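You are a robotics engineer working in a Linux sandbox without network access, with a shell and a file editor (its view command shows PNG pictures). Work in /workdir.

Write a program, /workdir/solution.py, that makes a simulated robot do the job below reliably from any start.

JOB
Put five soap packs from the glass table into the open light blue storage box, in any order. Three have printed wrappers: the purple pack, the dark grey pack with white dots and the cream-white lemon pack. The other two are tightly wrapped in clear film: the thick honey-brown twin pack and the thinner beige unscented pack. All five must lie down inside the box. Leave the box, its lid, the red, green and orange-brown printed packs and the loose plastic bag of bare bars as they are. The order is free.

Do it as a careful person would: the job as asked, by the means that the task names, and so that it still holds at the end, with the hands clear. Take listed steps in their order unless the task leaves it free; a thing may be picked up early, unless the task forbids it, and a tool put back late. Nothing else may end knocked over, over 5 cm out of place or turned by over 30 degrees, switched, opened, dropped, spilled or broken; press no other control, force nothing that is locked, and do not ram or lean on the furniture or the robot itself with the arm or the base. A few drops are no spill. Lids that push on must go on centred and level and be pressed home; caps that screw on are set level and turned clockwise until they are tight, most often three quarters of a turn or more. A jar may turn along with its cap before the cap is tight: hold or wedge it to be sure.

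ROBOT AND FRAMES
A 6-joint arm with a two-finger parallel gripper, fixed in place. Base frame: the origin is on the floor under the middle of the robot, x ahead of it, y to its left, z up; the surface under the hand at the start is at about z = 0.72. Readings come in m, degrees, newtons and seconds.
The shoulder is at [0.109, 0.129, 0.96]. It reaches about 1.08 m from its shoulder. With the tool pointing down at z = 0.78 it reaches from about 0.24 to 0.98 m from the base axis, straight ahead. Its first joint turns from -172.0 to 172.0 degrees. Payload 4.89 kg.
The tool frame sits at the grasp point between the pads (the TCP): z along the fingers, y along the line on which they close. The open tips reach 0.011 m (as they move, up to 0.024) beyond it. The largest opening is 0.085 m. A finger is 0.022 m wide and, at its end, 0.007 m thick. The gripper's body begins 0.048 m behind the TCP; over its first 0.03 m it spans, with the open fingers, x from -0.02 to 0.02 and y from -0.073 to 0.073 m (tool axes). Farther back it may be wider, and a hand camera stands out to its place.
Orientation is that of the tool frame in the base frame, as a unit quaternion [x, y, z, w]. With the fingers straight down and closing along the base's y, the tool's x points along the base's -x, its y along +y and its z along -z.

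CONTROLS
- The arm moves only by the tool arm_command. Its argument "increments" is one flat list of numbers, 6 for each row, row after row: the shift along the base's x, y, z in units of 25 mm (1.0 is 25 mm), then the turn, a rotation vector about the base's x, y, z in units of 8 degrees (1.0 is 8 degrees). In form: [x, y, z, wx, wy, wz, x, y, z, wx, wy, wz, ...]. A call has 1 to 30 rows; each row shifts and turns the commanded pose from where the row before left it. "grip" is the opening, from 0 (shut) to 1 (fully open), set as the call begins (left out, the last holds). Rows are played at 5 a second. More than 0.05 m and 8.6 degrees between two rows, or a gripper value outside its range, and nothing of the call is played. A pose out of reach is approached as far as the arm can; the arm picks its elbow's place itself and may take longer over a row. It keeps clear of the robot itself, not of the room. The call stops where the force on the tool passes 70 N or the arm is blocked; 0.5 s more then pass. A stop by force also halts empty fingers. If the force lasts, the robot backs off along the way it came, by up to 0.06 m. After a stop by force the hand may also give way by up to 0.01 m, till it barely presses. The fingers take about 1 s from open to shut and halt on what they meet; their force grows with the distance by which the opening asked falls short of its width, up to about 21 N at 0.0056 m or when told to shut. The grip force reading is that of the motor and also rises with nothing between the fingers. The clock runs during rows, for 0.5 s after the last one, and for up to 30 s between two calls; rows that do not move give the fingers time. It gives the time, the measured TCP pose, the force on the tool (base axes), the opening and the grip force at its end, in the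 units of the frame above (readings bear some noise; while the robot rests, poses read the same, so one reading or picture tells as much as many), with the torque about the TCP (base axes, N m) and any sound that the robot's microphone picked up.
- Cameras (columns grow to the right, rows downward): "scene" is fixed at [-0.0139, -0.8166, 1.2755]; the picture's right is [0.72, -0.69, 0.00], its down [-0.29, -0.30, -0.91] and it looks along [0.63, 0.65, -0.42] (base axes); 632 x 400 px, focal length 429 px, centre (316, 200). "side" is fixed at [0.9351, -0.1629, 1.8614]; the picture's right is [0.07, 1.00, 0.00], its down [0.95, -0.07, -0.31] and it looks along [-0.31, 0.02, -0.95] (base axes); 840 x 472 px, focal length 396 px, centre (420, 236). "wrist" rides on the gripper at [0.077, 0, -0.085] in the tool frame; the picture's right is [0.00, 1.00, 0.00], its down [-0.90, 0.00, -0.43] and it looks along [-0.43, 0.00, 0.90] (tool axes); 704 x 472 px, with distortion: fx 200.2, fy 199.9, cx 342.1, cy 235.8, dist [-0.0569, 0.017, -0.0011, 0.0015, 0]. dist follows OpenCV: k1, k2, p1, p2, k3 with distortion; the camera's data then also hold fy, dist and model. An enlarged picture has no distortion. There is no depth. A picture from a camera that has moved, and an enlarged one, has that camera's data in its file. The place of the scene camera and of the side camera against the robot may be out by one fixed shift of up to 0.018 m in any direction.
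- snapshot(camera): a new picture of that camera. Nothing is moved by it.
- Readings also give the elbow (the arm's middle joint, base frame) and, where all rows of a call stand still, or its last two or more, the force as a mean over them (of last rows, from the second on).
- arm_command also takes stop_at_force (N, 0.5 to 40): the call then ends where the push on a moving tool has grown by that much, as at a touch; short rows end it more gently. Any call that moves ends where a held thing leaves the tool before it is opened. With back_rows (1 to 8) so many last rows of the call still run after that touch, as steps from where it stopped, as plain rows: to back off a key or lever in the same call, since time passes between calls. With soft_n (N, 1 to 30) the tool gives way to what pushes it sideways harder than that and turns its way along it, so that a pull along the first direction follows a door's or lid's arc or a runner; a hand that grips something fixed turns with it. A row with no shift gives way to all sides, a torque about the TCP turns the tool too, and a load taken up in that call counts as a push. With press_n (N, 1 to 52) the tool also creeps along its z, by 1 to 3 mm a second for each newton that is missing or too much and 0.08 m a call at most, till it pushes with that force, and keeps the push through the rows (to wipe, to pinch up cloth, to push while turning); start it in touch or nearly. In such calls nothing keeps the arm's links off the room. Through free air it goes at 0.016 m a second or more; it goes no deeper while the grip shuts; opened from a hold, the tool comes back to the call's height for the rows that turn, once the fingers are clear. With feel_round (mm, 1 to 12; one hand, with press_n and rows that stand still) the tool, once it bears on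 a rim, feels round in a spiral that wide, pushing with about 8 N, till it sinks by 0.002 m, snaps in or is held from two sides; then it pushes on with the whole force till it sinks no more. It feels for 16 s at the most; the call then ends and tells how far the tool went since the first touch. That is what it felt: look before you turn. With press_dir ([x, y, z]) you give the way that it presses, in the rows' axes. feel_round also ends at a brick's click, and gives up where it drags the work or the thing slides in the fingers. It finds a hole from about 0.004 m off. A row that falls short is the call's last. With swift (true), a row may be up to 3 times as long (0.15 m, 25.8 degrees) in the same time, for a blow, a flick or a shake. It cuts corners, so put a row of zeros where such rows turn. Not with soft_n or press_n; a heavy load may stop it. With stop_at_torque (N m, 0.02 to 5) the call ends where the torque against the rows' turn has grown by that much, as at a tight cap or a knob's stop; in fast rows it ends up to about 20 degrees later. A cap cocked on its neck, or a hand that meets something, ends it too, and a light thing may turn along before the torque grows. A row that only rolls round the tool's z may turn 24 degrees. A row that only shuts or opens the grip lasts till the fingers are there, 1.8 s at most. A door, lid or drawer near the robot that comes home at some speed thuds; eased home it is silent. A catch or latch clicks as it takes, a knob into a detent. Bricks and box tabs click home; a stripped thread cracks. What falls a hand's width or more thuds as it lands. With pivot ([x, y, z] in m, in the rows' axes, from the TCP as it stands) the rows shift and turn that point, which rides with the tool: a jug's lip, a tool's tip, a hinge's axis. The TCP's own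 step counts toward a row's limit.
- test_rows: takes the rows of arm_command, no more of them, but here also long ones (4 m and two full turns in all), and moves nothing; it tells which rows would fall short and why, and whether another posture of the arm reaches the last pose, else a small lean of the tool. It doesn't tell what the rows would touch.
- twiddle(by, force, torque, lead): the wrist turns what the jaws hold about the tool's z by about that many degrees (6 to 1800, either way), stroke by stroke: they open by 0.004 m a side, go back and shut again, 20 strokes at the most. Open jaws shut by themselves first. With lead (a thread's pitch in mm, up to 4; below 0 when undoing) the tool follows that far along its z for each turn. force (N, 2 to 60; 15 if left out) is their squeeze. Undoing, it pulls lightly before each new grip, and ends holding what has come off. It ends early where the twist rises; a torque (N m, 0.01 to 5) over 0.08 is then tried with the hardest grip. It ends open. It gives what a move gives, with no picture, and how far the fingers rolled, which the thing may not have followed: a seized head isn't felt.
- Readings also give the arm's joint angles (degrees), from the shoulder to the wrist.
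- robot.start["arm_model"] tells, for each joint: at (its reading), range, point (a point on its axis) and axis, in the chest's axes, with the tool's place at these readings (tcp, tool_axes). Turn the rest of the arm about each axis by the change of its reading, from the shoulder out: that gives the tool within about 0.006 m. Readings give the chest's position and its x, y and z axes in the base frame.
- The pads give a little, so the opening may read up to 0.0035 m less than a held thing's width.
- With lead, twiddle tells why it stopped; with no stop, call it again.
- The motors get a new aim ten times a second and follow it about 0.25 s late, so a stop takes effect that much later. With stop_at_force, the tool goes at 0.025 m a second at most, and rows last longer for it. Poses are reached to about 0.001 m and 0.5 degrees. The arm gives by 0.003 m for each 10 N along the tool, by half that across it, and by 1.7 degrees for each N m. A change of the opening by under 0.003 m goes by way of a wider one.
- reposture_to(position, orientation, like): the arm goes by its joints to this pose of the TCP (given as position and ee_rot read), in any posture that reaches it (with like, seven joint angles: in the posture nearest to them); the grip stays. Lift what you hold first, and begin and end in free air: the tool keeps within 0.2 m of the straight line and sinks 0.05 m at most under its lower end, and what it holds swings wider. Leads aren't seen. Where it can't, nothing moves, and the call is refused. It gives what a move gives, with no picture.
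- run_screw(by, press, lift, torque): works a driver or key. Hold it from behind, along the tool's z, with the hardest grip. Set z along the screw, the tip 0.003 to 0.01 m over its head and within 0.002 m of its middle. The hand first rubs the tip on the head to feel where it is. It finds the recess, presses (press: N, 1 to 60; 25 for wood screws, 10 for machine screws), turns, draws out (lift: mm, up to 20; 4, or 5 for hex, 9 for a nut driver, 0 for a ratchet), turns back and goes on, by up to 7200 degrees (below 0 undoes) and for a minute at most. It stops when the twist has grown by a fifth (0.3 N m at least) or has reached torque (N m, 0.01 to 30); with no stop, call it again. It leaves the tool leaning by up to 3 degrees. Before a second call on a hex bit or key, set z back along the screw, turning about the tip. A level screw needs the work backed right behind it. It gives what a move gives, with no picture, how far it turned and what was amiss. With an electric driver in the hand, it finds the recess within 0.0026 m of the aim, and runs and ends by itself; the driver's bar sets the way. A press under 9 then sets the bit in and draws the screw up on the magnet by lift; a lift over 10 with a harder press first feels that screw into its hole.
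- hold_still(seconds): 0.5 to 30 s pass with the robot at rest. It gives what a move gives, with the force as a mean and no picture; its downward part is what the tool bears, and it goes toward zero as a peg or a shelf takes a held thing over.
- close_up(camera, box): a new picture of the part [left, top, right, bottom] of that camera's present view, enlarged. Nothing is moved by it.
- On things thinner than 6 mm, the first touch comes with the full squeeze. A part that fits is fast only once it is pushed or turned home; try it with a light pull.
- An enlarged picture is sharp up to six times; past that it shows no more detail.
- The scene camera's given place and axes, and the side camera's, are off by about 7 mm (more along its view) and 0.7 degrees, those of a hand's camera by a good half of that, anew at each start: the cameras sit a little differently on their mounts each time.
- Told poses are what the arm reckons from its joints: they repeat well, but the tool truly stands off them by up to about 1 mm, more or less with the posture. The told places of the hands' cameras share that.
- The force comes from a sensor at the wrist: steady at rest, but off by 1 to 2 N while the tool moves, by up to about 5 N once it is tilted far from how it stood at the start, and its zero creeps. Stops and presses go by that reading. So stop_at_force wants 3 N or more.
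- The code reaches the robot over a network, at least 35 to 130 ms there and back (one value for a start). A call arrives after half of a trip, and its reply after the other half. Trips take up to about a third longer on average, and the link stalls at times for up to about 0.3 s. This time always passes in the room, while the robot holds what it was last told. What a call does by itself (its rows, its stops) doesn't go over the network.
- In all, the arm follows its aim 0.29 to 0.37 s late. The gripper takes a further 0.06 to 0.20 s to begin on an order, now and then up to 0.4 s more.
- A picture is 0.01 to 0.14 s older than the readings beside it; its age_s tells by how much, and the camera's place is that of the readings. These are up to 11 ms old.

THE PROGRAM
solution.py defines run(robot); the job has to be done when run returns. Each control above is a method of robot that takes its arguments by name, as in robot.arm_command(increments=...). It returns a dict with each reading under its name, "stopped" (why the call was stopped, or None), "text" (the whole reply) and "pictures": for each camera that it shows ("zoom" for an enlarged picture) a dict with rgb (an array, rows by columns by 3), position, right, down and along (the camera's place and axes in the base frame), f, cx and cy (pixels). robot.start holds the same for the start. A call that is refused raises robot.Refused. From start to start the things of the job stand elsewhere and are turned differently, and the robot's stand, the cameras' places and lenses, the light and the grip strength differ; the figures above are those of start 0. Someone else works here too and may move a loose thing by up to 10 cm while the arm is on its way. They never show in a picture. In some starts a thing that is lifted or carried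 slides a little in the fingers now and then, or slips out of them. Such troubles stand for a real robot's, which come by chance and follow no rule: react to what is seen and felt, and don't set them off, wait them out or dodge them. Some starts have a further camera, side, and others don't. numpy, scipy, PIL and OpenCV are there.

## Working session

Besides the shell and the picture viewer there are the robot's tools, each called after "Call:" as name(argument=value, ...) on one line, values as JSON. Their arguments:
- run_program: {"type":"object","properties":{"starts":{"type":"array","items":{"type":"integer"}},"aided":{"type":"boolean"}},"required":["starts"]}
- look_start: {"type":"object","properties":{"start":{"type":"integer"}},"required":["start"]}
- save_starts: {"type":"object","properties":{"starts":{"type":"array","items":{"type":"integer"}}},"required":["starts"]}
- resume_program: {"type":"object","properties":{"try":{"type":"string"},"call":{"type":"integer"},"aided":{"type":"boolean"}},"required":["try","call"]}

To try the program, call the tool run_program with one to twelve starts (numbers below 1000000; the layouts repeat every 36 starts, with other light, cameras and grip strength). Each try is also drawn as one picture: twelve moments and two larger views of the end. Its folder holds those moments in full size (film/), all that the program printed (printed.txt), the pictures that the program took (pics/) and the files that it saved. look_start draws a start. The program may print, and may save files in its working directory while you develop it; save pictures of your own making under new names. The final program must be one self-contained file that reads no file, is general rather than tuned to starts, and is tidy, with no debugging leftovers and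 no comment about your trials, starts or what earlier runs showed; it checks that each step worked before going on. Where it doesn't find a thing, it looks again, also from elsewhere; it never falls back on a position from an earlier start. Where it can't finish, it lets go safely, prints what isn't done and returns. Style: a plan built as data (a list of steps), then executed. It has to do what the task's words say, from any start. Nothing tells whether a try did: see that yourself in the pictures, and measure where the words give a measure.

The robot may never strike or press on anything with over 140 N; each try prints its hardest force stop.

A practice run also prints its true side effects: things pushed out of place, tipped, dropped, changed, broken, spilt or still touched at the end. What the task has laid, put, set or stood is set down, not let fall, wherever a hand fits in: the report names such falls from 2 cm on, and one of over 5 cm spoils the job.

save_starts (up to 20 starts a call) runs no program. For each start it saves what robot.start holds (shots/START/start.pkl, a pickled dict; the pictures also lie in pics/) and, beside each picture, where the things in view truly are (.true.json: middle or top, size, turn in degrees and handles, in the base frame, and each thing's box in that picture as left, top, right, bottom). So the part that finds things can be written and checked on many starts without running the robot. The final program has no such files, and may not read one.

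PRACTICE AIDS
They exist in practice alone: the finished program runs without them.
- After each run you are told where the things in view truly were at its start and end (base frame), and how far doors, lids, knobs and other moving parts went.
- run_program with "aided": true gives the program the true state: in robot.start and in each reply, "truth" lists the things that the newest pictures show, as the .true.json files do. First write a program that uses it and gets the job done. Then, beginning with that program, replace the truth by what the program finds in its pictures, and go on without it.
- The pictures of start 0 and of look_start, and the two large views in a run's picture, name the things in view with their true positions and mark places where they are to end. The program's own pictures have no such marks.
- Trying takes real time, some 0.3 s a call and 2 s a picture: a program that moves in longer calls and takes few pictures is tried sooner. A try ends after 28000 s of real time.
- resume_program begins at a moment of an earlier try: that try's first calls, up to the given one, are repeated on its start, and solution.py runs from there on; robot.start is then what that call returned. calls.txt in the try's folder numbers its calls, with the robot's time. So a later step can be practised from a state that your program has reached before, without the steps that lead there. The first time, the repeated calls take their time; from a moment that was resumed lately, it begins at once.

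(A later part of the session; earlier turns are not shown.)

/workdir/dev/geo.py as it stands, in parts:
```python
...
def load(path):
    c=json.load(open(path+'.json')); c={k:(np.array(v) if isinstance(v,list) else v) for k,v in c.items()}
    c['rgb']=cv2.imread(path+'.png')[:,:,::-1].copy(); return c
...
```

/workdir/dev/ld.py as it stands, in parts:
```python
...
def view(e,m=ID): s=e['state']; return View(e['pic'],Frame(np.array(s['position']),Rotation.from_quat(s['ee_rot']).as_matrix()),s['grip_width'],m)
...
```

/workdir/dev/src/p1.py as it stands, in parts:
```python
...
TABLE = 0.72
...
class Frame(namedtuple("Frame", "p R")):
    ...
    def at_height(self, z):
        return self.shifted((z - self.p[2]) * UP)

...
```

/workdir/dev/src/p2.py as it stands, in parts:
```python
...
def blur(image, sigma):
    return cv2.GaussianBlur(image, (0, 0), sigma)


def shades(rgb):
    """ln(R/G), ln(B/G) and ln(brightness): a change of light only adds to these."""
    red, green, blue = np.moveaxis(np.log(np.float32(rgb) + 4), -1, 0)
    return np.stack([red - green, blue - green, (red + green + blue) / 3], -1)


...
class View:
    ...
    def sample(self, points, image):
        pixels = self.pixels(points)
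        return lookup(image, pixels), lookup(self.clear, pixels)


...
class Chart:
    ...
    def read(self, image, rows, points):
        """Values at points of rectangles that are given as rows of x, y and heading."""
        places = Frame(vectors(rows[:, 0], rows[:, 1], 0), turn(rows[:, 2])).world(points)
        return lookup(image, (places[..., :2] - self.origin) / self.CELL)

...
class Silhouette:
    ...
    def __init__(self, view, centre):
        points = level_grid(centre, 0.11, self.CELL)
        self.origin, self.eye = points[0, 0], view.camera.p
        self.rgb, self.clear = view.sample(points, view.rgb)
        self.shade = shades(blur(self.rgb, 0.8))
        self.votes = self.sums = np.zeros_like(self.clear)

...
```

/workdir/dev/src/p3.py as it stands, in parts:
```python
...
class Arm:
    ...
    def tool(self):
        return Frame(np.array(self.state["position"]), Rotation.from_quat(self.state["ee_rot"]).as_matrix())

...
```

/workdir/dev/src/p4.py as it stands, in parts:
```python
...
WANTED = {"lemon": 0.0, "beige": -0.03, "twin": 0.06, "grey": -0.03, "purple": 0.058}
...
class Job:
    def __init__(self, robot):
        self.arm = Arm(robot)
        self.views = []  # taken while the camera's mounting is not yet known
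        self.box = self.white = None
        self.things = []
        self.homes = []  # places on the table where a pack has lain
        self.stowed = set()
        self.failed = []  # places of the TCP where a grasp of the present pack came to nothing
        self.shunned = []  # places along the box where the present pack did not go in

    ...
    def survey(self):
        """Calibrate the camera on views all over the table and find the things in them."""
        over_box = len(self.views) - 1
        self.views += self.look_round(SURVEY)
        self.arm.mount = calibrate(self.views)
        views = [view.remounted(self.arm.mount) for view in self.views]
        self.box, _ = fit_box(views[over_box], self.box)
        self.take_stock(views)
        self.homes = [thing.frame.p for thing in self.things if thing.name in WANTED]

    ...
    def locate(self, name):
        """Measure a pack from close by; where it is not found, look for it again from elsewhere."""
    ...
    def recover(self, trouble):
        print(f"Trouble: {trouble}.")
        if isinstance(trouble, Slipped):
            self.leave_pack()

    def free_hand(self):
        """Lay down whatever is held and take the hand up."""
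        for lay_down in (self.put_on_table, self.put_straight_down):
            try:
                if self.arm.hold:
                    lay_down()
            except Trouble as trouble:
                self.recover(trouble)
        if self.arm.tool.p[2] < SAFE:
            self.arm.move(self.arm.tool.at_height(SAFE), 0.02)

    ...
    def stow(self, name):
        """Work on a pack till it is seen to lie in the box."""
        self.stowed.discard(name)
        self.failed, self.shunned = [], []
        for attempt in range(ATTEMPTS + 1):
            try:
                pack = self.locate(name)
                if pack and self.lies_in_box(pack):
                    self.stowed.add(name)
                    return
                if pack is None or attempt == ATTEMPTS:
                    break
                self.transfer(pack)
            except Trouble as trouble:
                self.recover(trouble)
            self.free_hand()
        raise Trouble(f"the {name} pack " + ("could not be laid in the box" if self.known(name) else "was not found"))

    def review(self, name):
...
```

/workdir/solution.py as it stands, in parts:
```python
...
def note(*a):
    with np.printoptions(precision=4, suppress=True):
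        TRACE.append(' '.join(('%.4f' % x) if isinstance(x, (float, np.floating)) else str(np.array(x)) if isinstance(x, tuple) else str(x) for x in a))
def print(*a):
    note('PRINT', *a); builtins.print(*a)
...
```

```bash
cd /workdir; python - <<'E'
import pickle,glob,numpy as np
S=set()
for f in glob.glob('shots/*/start.pkl'):
    s=pickle.load(open(f,'rb')); m=s['arm_model']
    j=m['joints'][0] if isinstance(m,dict) and 'joints' in m else m
    S.add((str(np.round(s['chest position'],2)+0), str(j)[:140] if not isinstance(j,dict) else str(np.round(j.get('point'),3)), tuple(s['pictures']['wrist']['rgb'].shape), 'dist' in s['pictures']['wrist']))
for x in S: print(x)
E
cd dev/src; cp -r . ../src_v3; python - <<'E'
def sub(f,a,b):
    s=open(f).read(); assert s.count(a)==1,(f,a,s.count(a)); open(f,'w').write(s.replace(a,b))
sub('p4.py','''        self.homes = []  # places on the table where a pack has lain''','''        self.homes = [self.arm.tool.at_height(TABLE).p]  # places known to be on the table''')
sub('p4.py','''        self.homes = [thing.frame.p for thing in self.things if thing.name in WANTED]''','''        self.homes += [thing.frame.p for thing in self.things if thing.name in WANTED]''')
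sub('p4.py','''            try:
                pack = self.locate(name)''','''            try:
                self.free_hand()
                pack = self.locate(name)''')
sub('p4.py','''                self.recover(trouble)
            self.free_hand()
        raise''','''                self.recover(trouble)
        raise''')
sub('p4.py','''        except Trouble as trouble:
            print(f"Step''','''        except (Trouble, ValueError, cv2.error) as trouble:
            print(f"Step''')
sub('p2.py','''        self.rgb, self.clear = view.sample(points, view.rgb)
        self.shade = shades(blur(self.rgb, 0.8))''','''        rgb, self.clear = view.sample(points, view.rgb)
        self.shade = shades(blur(rgb, 0.8))''')
E
cat > ../final.sh <<'E'
cd /workdir/dev/src; cat p1.py p2.py p3.py p4.py | grep -v '^ *note(' > /workdir/solution.py
E
sh ../final.sh; awk 'length>120{print FILENAME":"FNR": "$0}' p?.py | grep -v "note("; python -m pyflakes /workdir/solution.py 2>&1 | head; wc /workdir/solution.py
```

```text
('[0.   0.   0.96]', '[[ 0.06   0.     0.   ]\n [ 0.082  0.136  0.   ]\n [ 0.082  0.136  0.   ]\n [ 0.054  0.008  0.425]\n [ 0.439 -0.054  0.47 ]\n [ 0.459  0.071  0.47 ]\n [ 0.558  0.055  0.37 ]]', (472, 704, 3), True)
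('[0.   0.   0.96]', '[[ 0.06   0.     0.   ]\n [ 0.15   0.104  0.   ]\n [ 0.15   0.104  0.   ]\n [ 0.038  0.028  0.424]\n [ 0.334 -0.227  0.389]\n [ 0.417 -0.131  0.389]\n [ 0.492 -0.196  0.289]]', (472, 704, 3), True)
('[0.   0.   0.96]', '[[ 0.06   0.     0.   ]\n [ 0.097  0.133  0.   ]\n [ 0.097  0.133  0.   ]\n [ 0.032  0.015  0.424]\n [ 0.407 -0.09   0.461]\n [ 0.442  0.032  0.461]\n [ 0.538  0.005  0.361]]', (472, 704, 3), True)
('[0.   0.   0.96]', '[[ 0.06   0.     0.   ]\n [ 0.172  0.08   0.   ]\n [ 0.172  0.08   0.   ]\n [ 0.064  0.006  0.425]\n [ 0.292 -0.312  0.447]\n [ 0.396 -0.238  0.447]\n [ 0.454 -0.319  0.347]]', (472, 704, 3), True)
('[0.   0.   0.96]', '[[ 0.06   0.     0.   ]\n [ 0.106  0.13   0.   ]\n [ 0.106  0.13   0.   ]\n [ 0.074  0.003  0.425]\n [ 0.443 -0.129  0.418]\n [ 0.485 -0.009  0.418]\n [ 0.58  -0.043  0.318]]', (472, 704, 3), True)
('[0.   0.   0.96]', '[[ 0.06   0.     0.   ]\n [ 0.193  0.036  0.   ]\n [ 0.193  0.036  0.   ]\n [ 0.039  0.103  0.412]\n [ 0.142 -0.274  0.44 ]\n [ 0.264 -0.24   0.44 ]\n [ 0.291 -0.337  0.34 ]]', (472, 704, 3), True)
('[0.   0.   0.96]', '[[ 0.06   0.     0.   ]\n [ 0.078  0.137  0.   ]\n [ 0.078  0.137  0.   ]\n [-0.064  0.023  0.406]\n [ 0.321 -0.027  0.462]\n [ 0.337  0.099  0.462]\n [ 0.436  0.086  0.362]]', (472, 704, 3), True)
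('[0.   0.   0.96]', '[[ 0.06   0.     0.   ]\n [ 0.184  0.062  0.   ]\n [ 0.184  0.062  0.   ]\n [ 0.041  0.054  0.421]\n [ 0.215 -0.295  0.38 ]\n [ 0.328 -0.238  0.38 ]\n [ 0.373 -0.328  0.28 ]]', (472, 704, 3), True)
('[0.   0.   0.96]', '[[ 0.06   0.     0.   ]\n [ 0.081  0.136  0.   ]\n [ 0.081  0.136  0.   ]\n [-0.028  0.02   0.415]\n [ 0.356 -0.038  0.466]\n [ 0.375  0.088  0.466]\n [ 0.474  0.073  0.366]]', (472, 704, 3), True)
('[0.   0.   0.96]', '[[ 0.06   0.     0.   ]\n [ 0.116  0.126  0.   ]\n [ 0.116  0.126  0.   ]\n [ 0.108 -0.014  0.422]\n [ 0.465 -0.174  0.446]\n [ 0.517 -0.058  0.446]\n [ 0.608 -0.099  0.346]]', (472, 704, 3), True)
('[0.   0.   0.96]', '[[ 0.06   0.     0.   ]\n [ 0.197  0.018  0.   ]\n [ 0.197  0.018  0.   ]\n [ 0.07  -0.025  0.424]\n [ 0.12  -0.414  0.433]\n [ 0.246 -0.398  0.433]\n [ 0.259 -0.497  0.333]]', (472, 704, 3), True)
('[0.   0.   0.96]', '[[ 0.06   0.     0.   ]\n [ 0.093  0.134  0.   ]\n [ 0.093  0.134  0.   ]\n [ 0.053  0.009  0.425]\n [ 0.433 -0.085  0.393]\n [ 0.463  0.039  0.393]\n [ 0.56   0.015  0.293]]', (472, 704, 3), True)
('[0.   0.   0.96]', '[[ 0.06   0.     0.   ]\n [ 0.083  0.136  0.   ]\n [ 0.083  0.136  0.   ]\n [-0.025  0.022  0.416]\n [ 0.359 -0.044  0.465]\n [ 0.38   0.081  0.465]\n [ 0.479  0.064  0.365]]', (472, 704, 3), True)
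('[0.   0.   0.96]', '[[0.06  0.    0.   ]\n [0.056 0.138 0.   ]\n [0.056 0.138 0.   ]\n [0.03  0.006 0.424]\n [0.42  0.017 0.378]\n [0.416 0.144 0.378]\n [0.516 0.147 0.278]]', (472, 704, 3), True)
('[0.   0.   0.96]', '[[ 0.06   0.     0.   ]\n [ 0.084  0.136  0.   ]\n [ 0.084  0.136  0.   ]\n [ 0.012  0.016  0.422]\n [ 0.396 -0.054  0.453]\n [ 0.419  0.071  0.453]\n [ 0.517  0.054  0.353]]', (472, 704, 3), True)
('[0.   0.   0.96]', '[[ 0.06   0.     0.   ]\n [ 0.198  0.012  0.   ]\n [ 0.198  0.012  0.   ]\n [ 0.06   0.085  0.416]\n [ 0.092 -0.305  0.439]\n [ 0.219 -0.295  0.439]\n [ 0.227 -0.394  0.339]]', (472, 704, 3), True)
('[0.   0.   0.96]', '[[ 0.06   0.     0.   ]\n [ 0.168  0.086  0.   ]\n [ 0.168  0.086  0.   ]\n [ 0.034  0.044  0.422]\n [ 0.277 -0.263  0.389]\n [ 0.376 -0.184  0.389]\n [ 0.438 -0.263  0.289]]', (472, 704, 3), True)
('[0.   0.   0.96]', '[[ 0.06   0.     0.   ]\n [ 0.193  0.036  0.   ]\n [ 0.193  0.036  0.   ]\n [ 0.053  0.052  0.422]\n [ 0.156 -0.326  0.433]\n [ 0.278 -0.293  0.433]\n [ 0.304 -0.39   0.333]]', (472, 704, 3), True)
('[0.   0.   0.96]', '[[ 0.06   0.     0.   ]\n [ 0.134  0.116  0.   ]\n [ 0.134  0.116  0.   ]\n [ 0.067  0.004  0.425]\n [ 0.397 -0.206  0.455]\n [ 0.465 -0.098  0.455]\n [ 0.549 -0.152  0.354]]', (472, 704, 3), True)
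('[0.   0.   0.96]', '[[ 0.06   0.     0.   ]\n [ 0.109  0.129  0.   ]\n [ 0.109  0.129  0.   ]\n [ 0.104 -0.009  0.423]\n [ 0.466 -0.146  0.363]\n [ 0.511 -0.028  0.363]\n [ 0.605 -0.063  0.263]]', (472, 704, 3), True)
('[0.   0.   0.96]', '[[ 0.06   0.     0.   ]\n [ 0.185  0.058  0.   ]\n [ 0.185  0.058  0.   ]\n [ 0.096 -0.06   0.419]\n [ 0.26  -0.416  0.403]\n [ 0.376 -0.362  0.403]\n [ 0.418 -0.453  0.303]]', (472, 704, 3), True)
('[0.   0.   0.96]', '[[ 0.06   0.     0.   ]\n [ 0.184  0.06   0.   ]\n [ 0.184  0.06   0.   ]\n [ 0.081 -0.027  0.424]\n [ 0.253 -0.38   0.415]\n [ 0.367 -0.324  0.415]\n [ 0.411 -0.414  0.315]]', (472, 704, 3), True)
('[0.   0.   0.96]', '[[ 0.06   0.     0.   ]\n [ 0.176  0.075  0.   ]\n [ 0.176  0.075  0.   ]\n [ 0.088 -0.03   0.423]\n [ 0.299 -0.357  0.382]\n [ 0.406 -0.288  0.382]\n [ 0.46  -0.372  0.282]]', (472, 704, 3), True)
('[0.   0.   0.96]', '[[ 0.06   0.     0.   ]\n [ 0.198 -0.009  0.   ]\n [ 0.198 -0.009  0.   ]\n [ 0.068  0.017  0.425]\n [ 0.042 -0.373  0.454]\n [ 0.169 -0.382  0.454]\n [ 0.162 -0.482  0.354]]', (472, 704, 3), True)
('[0.   0.   0.96]', '[[0.06  0.    0.   ]\n [0.028 0.134 0.   ]\n [0.028 0.134 0.   ]\n [0.044 0.003 0.425]\n [0.425 0.094 0.437]\n [0.396 0.217 0.437]\n [0.494 0.24  0.337]]', (472, 704, 3), True)
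('[0.   0.   0.96]', '[[ 0.06   0.     0.   ]\n [ 0.188  0.051  0.   ]\n [ 0.188  0.051  0.   ]\n [ 0.072 -0.01   0.425]\n [ 0.216 -0.374  0.446]\n [ 0.334 -0.328  0.446]\n [ 0.37  -0.421  0.346]]', (472, 704, 3), True)
('[0.   0.   0.96]', '[[ 0.06   0.     0.   ]\n [ 0.145  0.109  0.   ]\n [ 0.145  0.109  0.   ]\n [ 0.009  0.048  0.419]\n [ 0.316 -0.19   0.366]\n [ 0.394 -0.09   0.366]\n [ 0.472 -0.152  0.266]]', (472, 704, 3), True)
('[0.   0.   0.96]', '[[ 0.06   0.     0.   ]\n [ 0.18   0.067  0.   ]\n [ 0.18   0.067  0.   ]\n [ 0.053  0.028  0.424]\n [ 0.243 -0.313  0.39 ]\n [ 0.354 -0.251  0.39 ]\n [ 0.403 -0.338  0.29 ]]', (472, 704, 3), True)
('[0.   0.   0.96]', '[[0.06  0.    0.   ]\n [0.05  0.138 0.   ]\n [0.05  0.138 0.   ]\n [0.05  0.006 0.425]\n [0.437 0.035 0.374]\n [0.428 0.162 0.374]\n [0.528 0.169 0.274]]', (472, 704, 3), True)
('[0.   0.   0.96]', '[[ 0.06   0.     0.   ]\n [ 0.156  0.099  0.   ]\n [ 0.156  0.099  0.   ]\n [ 0.062  0.008  0.425]\n [ 0.342 -0.266  0.397]\n [ 0.43  -0.175  0.397]\n [ 0.502 -0.245  0.297]]', (472, 704, 3), True)
('[0.   0.   0.96]', '[[ 0.06   0.     0.   ]\n [ 0.037  0.136  0.   ]\n [ 0.037  0.136  0.   ]\n [ 0.015 -0.     0.423]\n [ 0.399  0.063  0.467]\n [ 0.378  0.189  0.467]\n [ 0.477  0.205  0.367]]', (472, 704, 3), True)
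('[0.   0.   0.96]', '[[ 0.06   0.     0.   ]\n [ 0.197 -0.012  0.   ]\n [ 0.197 -0.012  0.   ]\n [ 0.076  0.099  0.413]\n [ 0.04  -0.291  0.437]\n [ 0.167 -0.303  0.437]\n [ 0.158 -0.402  0.337]]', (472, 704, 3), True)
('[0.   0.   0.96]', '[[ 0.06   0.     0.   ]\n [ 0.143  0.11   0.   ]\n [ 0.143  0.11   0.   ]\n [ 0.101 -0.022  0.422]\n [ 0.411 -0.257  0.379]\n [ 0.488 -0.156  0.379]\n [ 0.567 -0.217  0.279]]', (472, 704, 3), True)
('[0.   0.   0.96]', '[[ 0.06   0.     0.   ]\n [ 0.187  0.055  0.   ]\n [ 0.187  0.055  0.   ]\n [ 0.062  0.014  0.425]\n [ 0.217 -0.346  0.434]\n [ 0.334 -0.295  0.434]\n [ 0.373 -0.387  0.334]]', (472, 704, 3), True)
('[0.   0.   0.96]', '[[ 0.06   0.     0.   ]\n [ 0.106  0.13   0.   ]\n [ 0.106  0.13   0.   ]\n [ 0.05   0.011  0.425]\n [ 0.42  -0.119  0.432]\n [ 0.462  0.001  0.432]\n [ 0.556 -0.032  0.332]]', (472, 704, 3), True)
('[0.   0.   0.96]', '[[ 0.06   0.     0.   ]\n [ 0.13   0.119  0.   ]\n [ 0.13   0.119  0.   ]\n [ 0.057  0.01   0.425]\n [ 0.394 -0.189  0.404]\n [ 0.459 -0.08   0.404]\n [ 0.545 -0.131  0.305]]', (472, 704, 3), True)
p1.py:28:     "twin": Kind((0.123, 0.062, 0.062), (0.107, 0.058), False, (0.372, -0.272, -0.28, -4.15), (0.025, 0.03, 0.17, 0.25)),
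p2.py:127:         return (np.tanh(inner - outer) * clear * clear2).sum(1) / np.maximum((clear * clear2).sum(1), 0.6 * len(outline))
p2.py:251:     EDGES = np.array([(i + side, (i + 1) % 6 + side) for side in (0, 6) for i in range(6)] + [(i, i + 6) for i in range(6)])
p3.py:104:     return Frame(vectors(xy[..., 0] - middle[..., 0], xy[..., 1] - middle[..., 1], level - corners[..., 2].min(-1)), axes)
p3.py:133:         flaws = (levels[spot] - FLOOR + 2 * beyond(0.011, wall_room) + 2 * beyond(0.007, pack_room) + beyond(0.006, room)
p3.py:258:         places = SHOULDER * (1, 1, 0) + vectors(radius * np.cos(np.radians(angle)), radius * np.sin(np.radians(angle)), z)
p3.py:265:         effort = np.maximum(np.linalg.norm(np.diff(route.p, axis=0), axis=1) / stride, np.degrees(turns.magnitude()) / 7)
p4.py:117:         kept = [thing for thing in self.things if self.inside(thing) and (thing.name in self.stowed or thing.name not in WANTED)]
p4.py:237:         low = max([thing.top for thing in self.others(arm.hold.pack.name) if not self.inside(thing)] + [TABLE + 0.06]) + 0.03
p4.py:381:         self.arm.move(tool_frame(polar(0.6, bearing(self.arm.tool.p), 1.08), bearing(self.arm.tool.p) + 45, 20), grip=1.0)
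python3.13: No module named pyflakes
 1295  7468 63112 /workdir/solution.py
```

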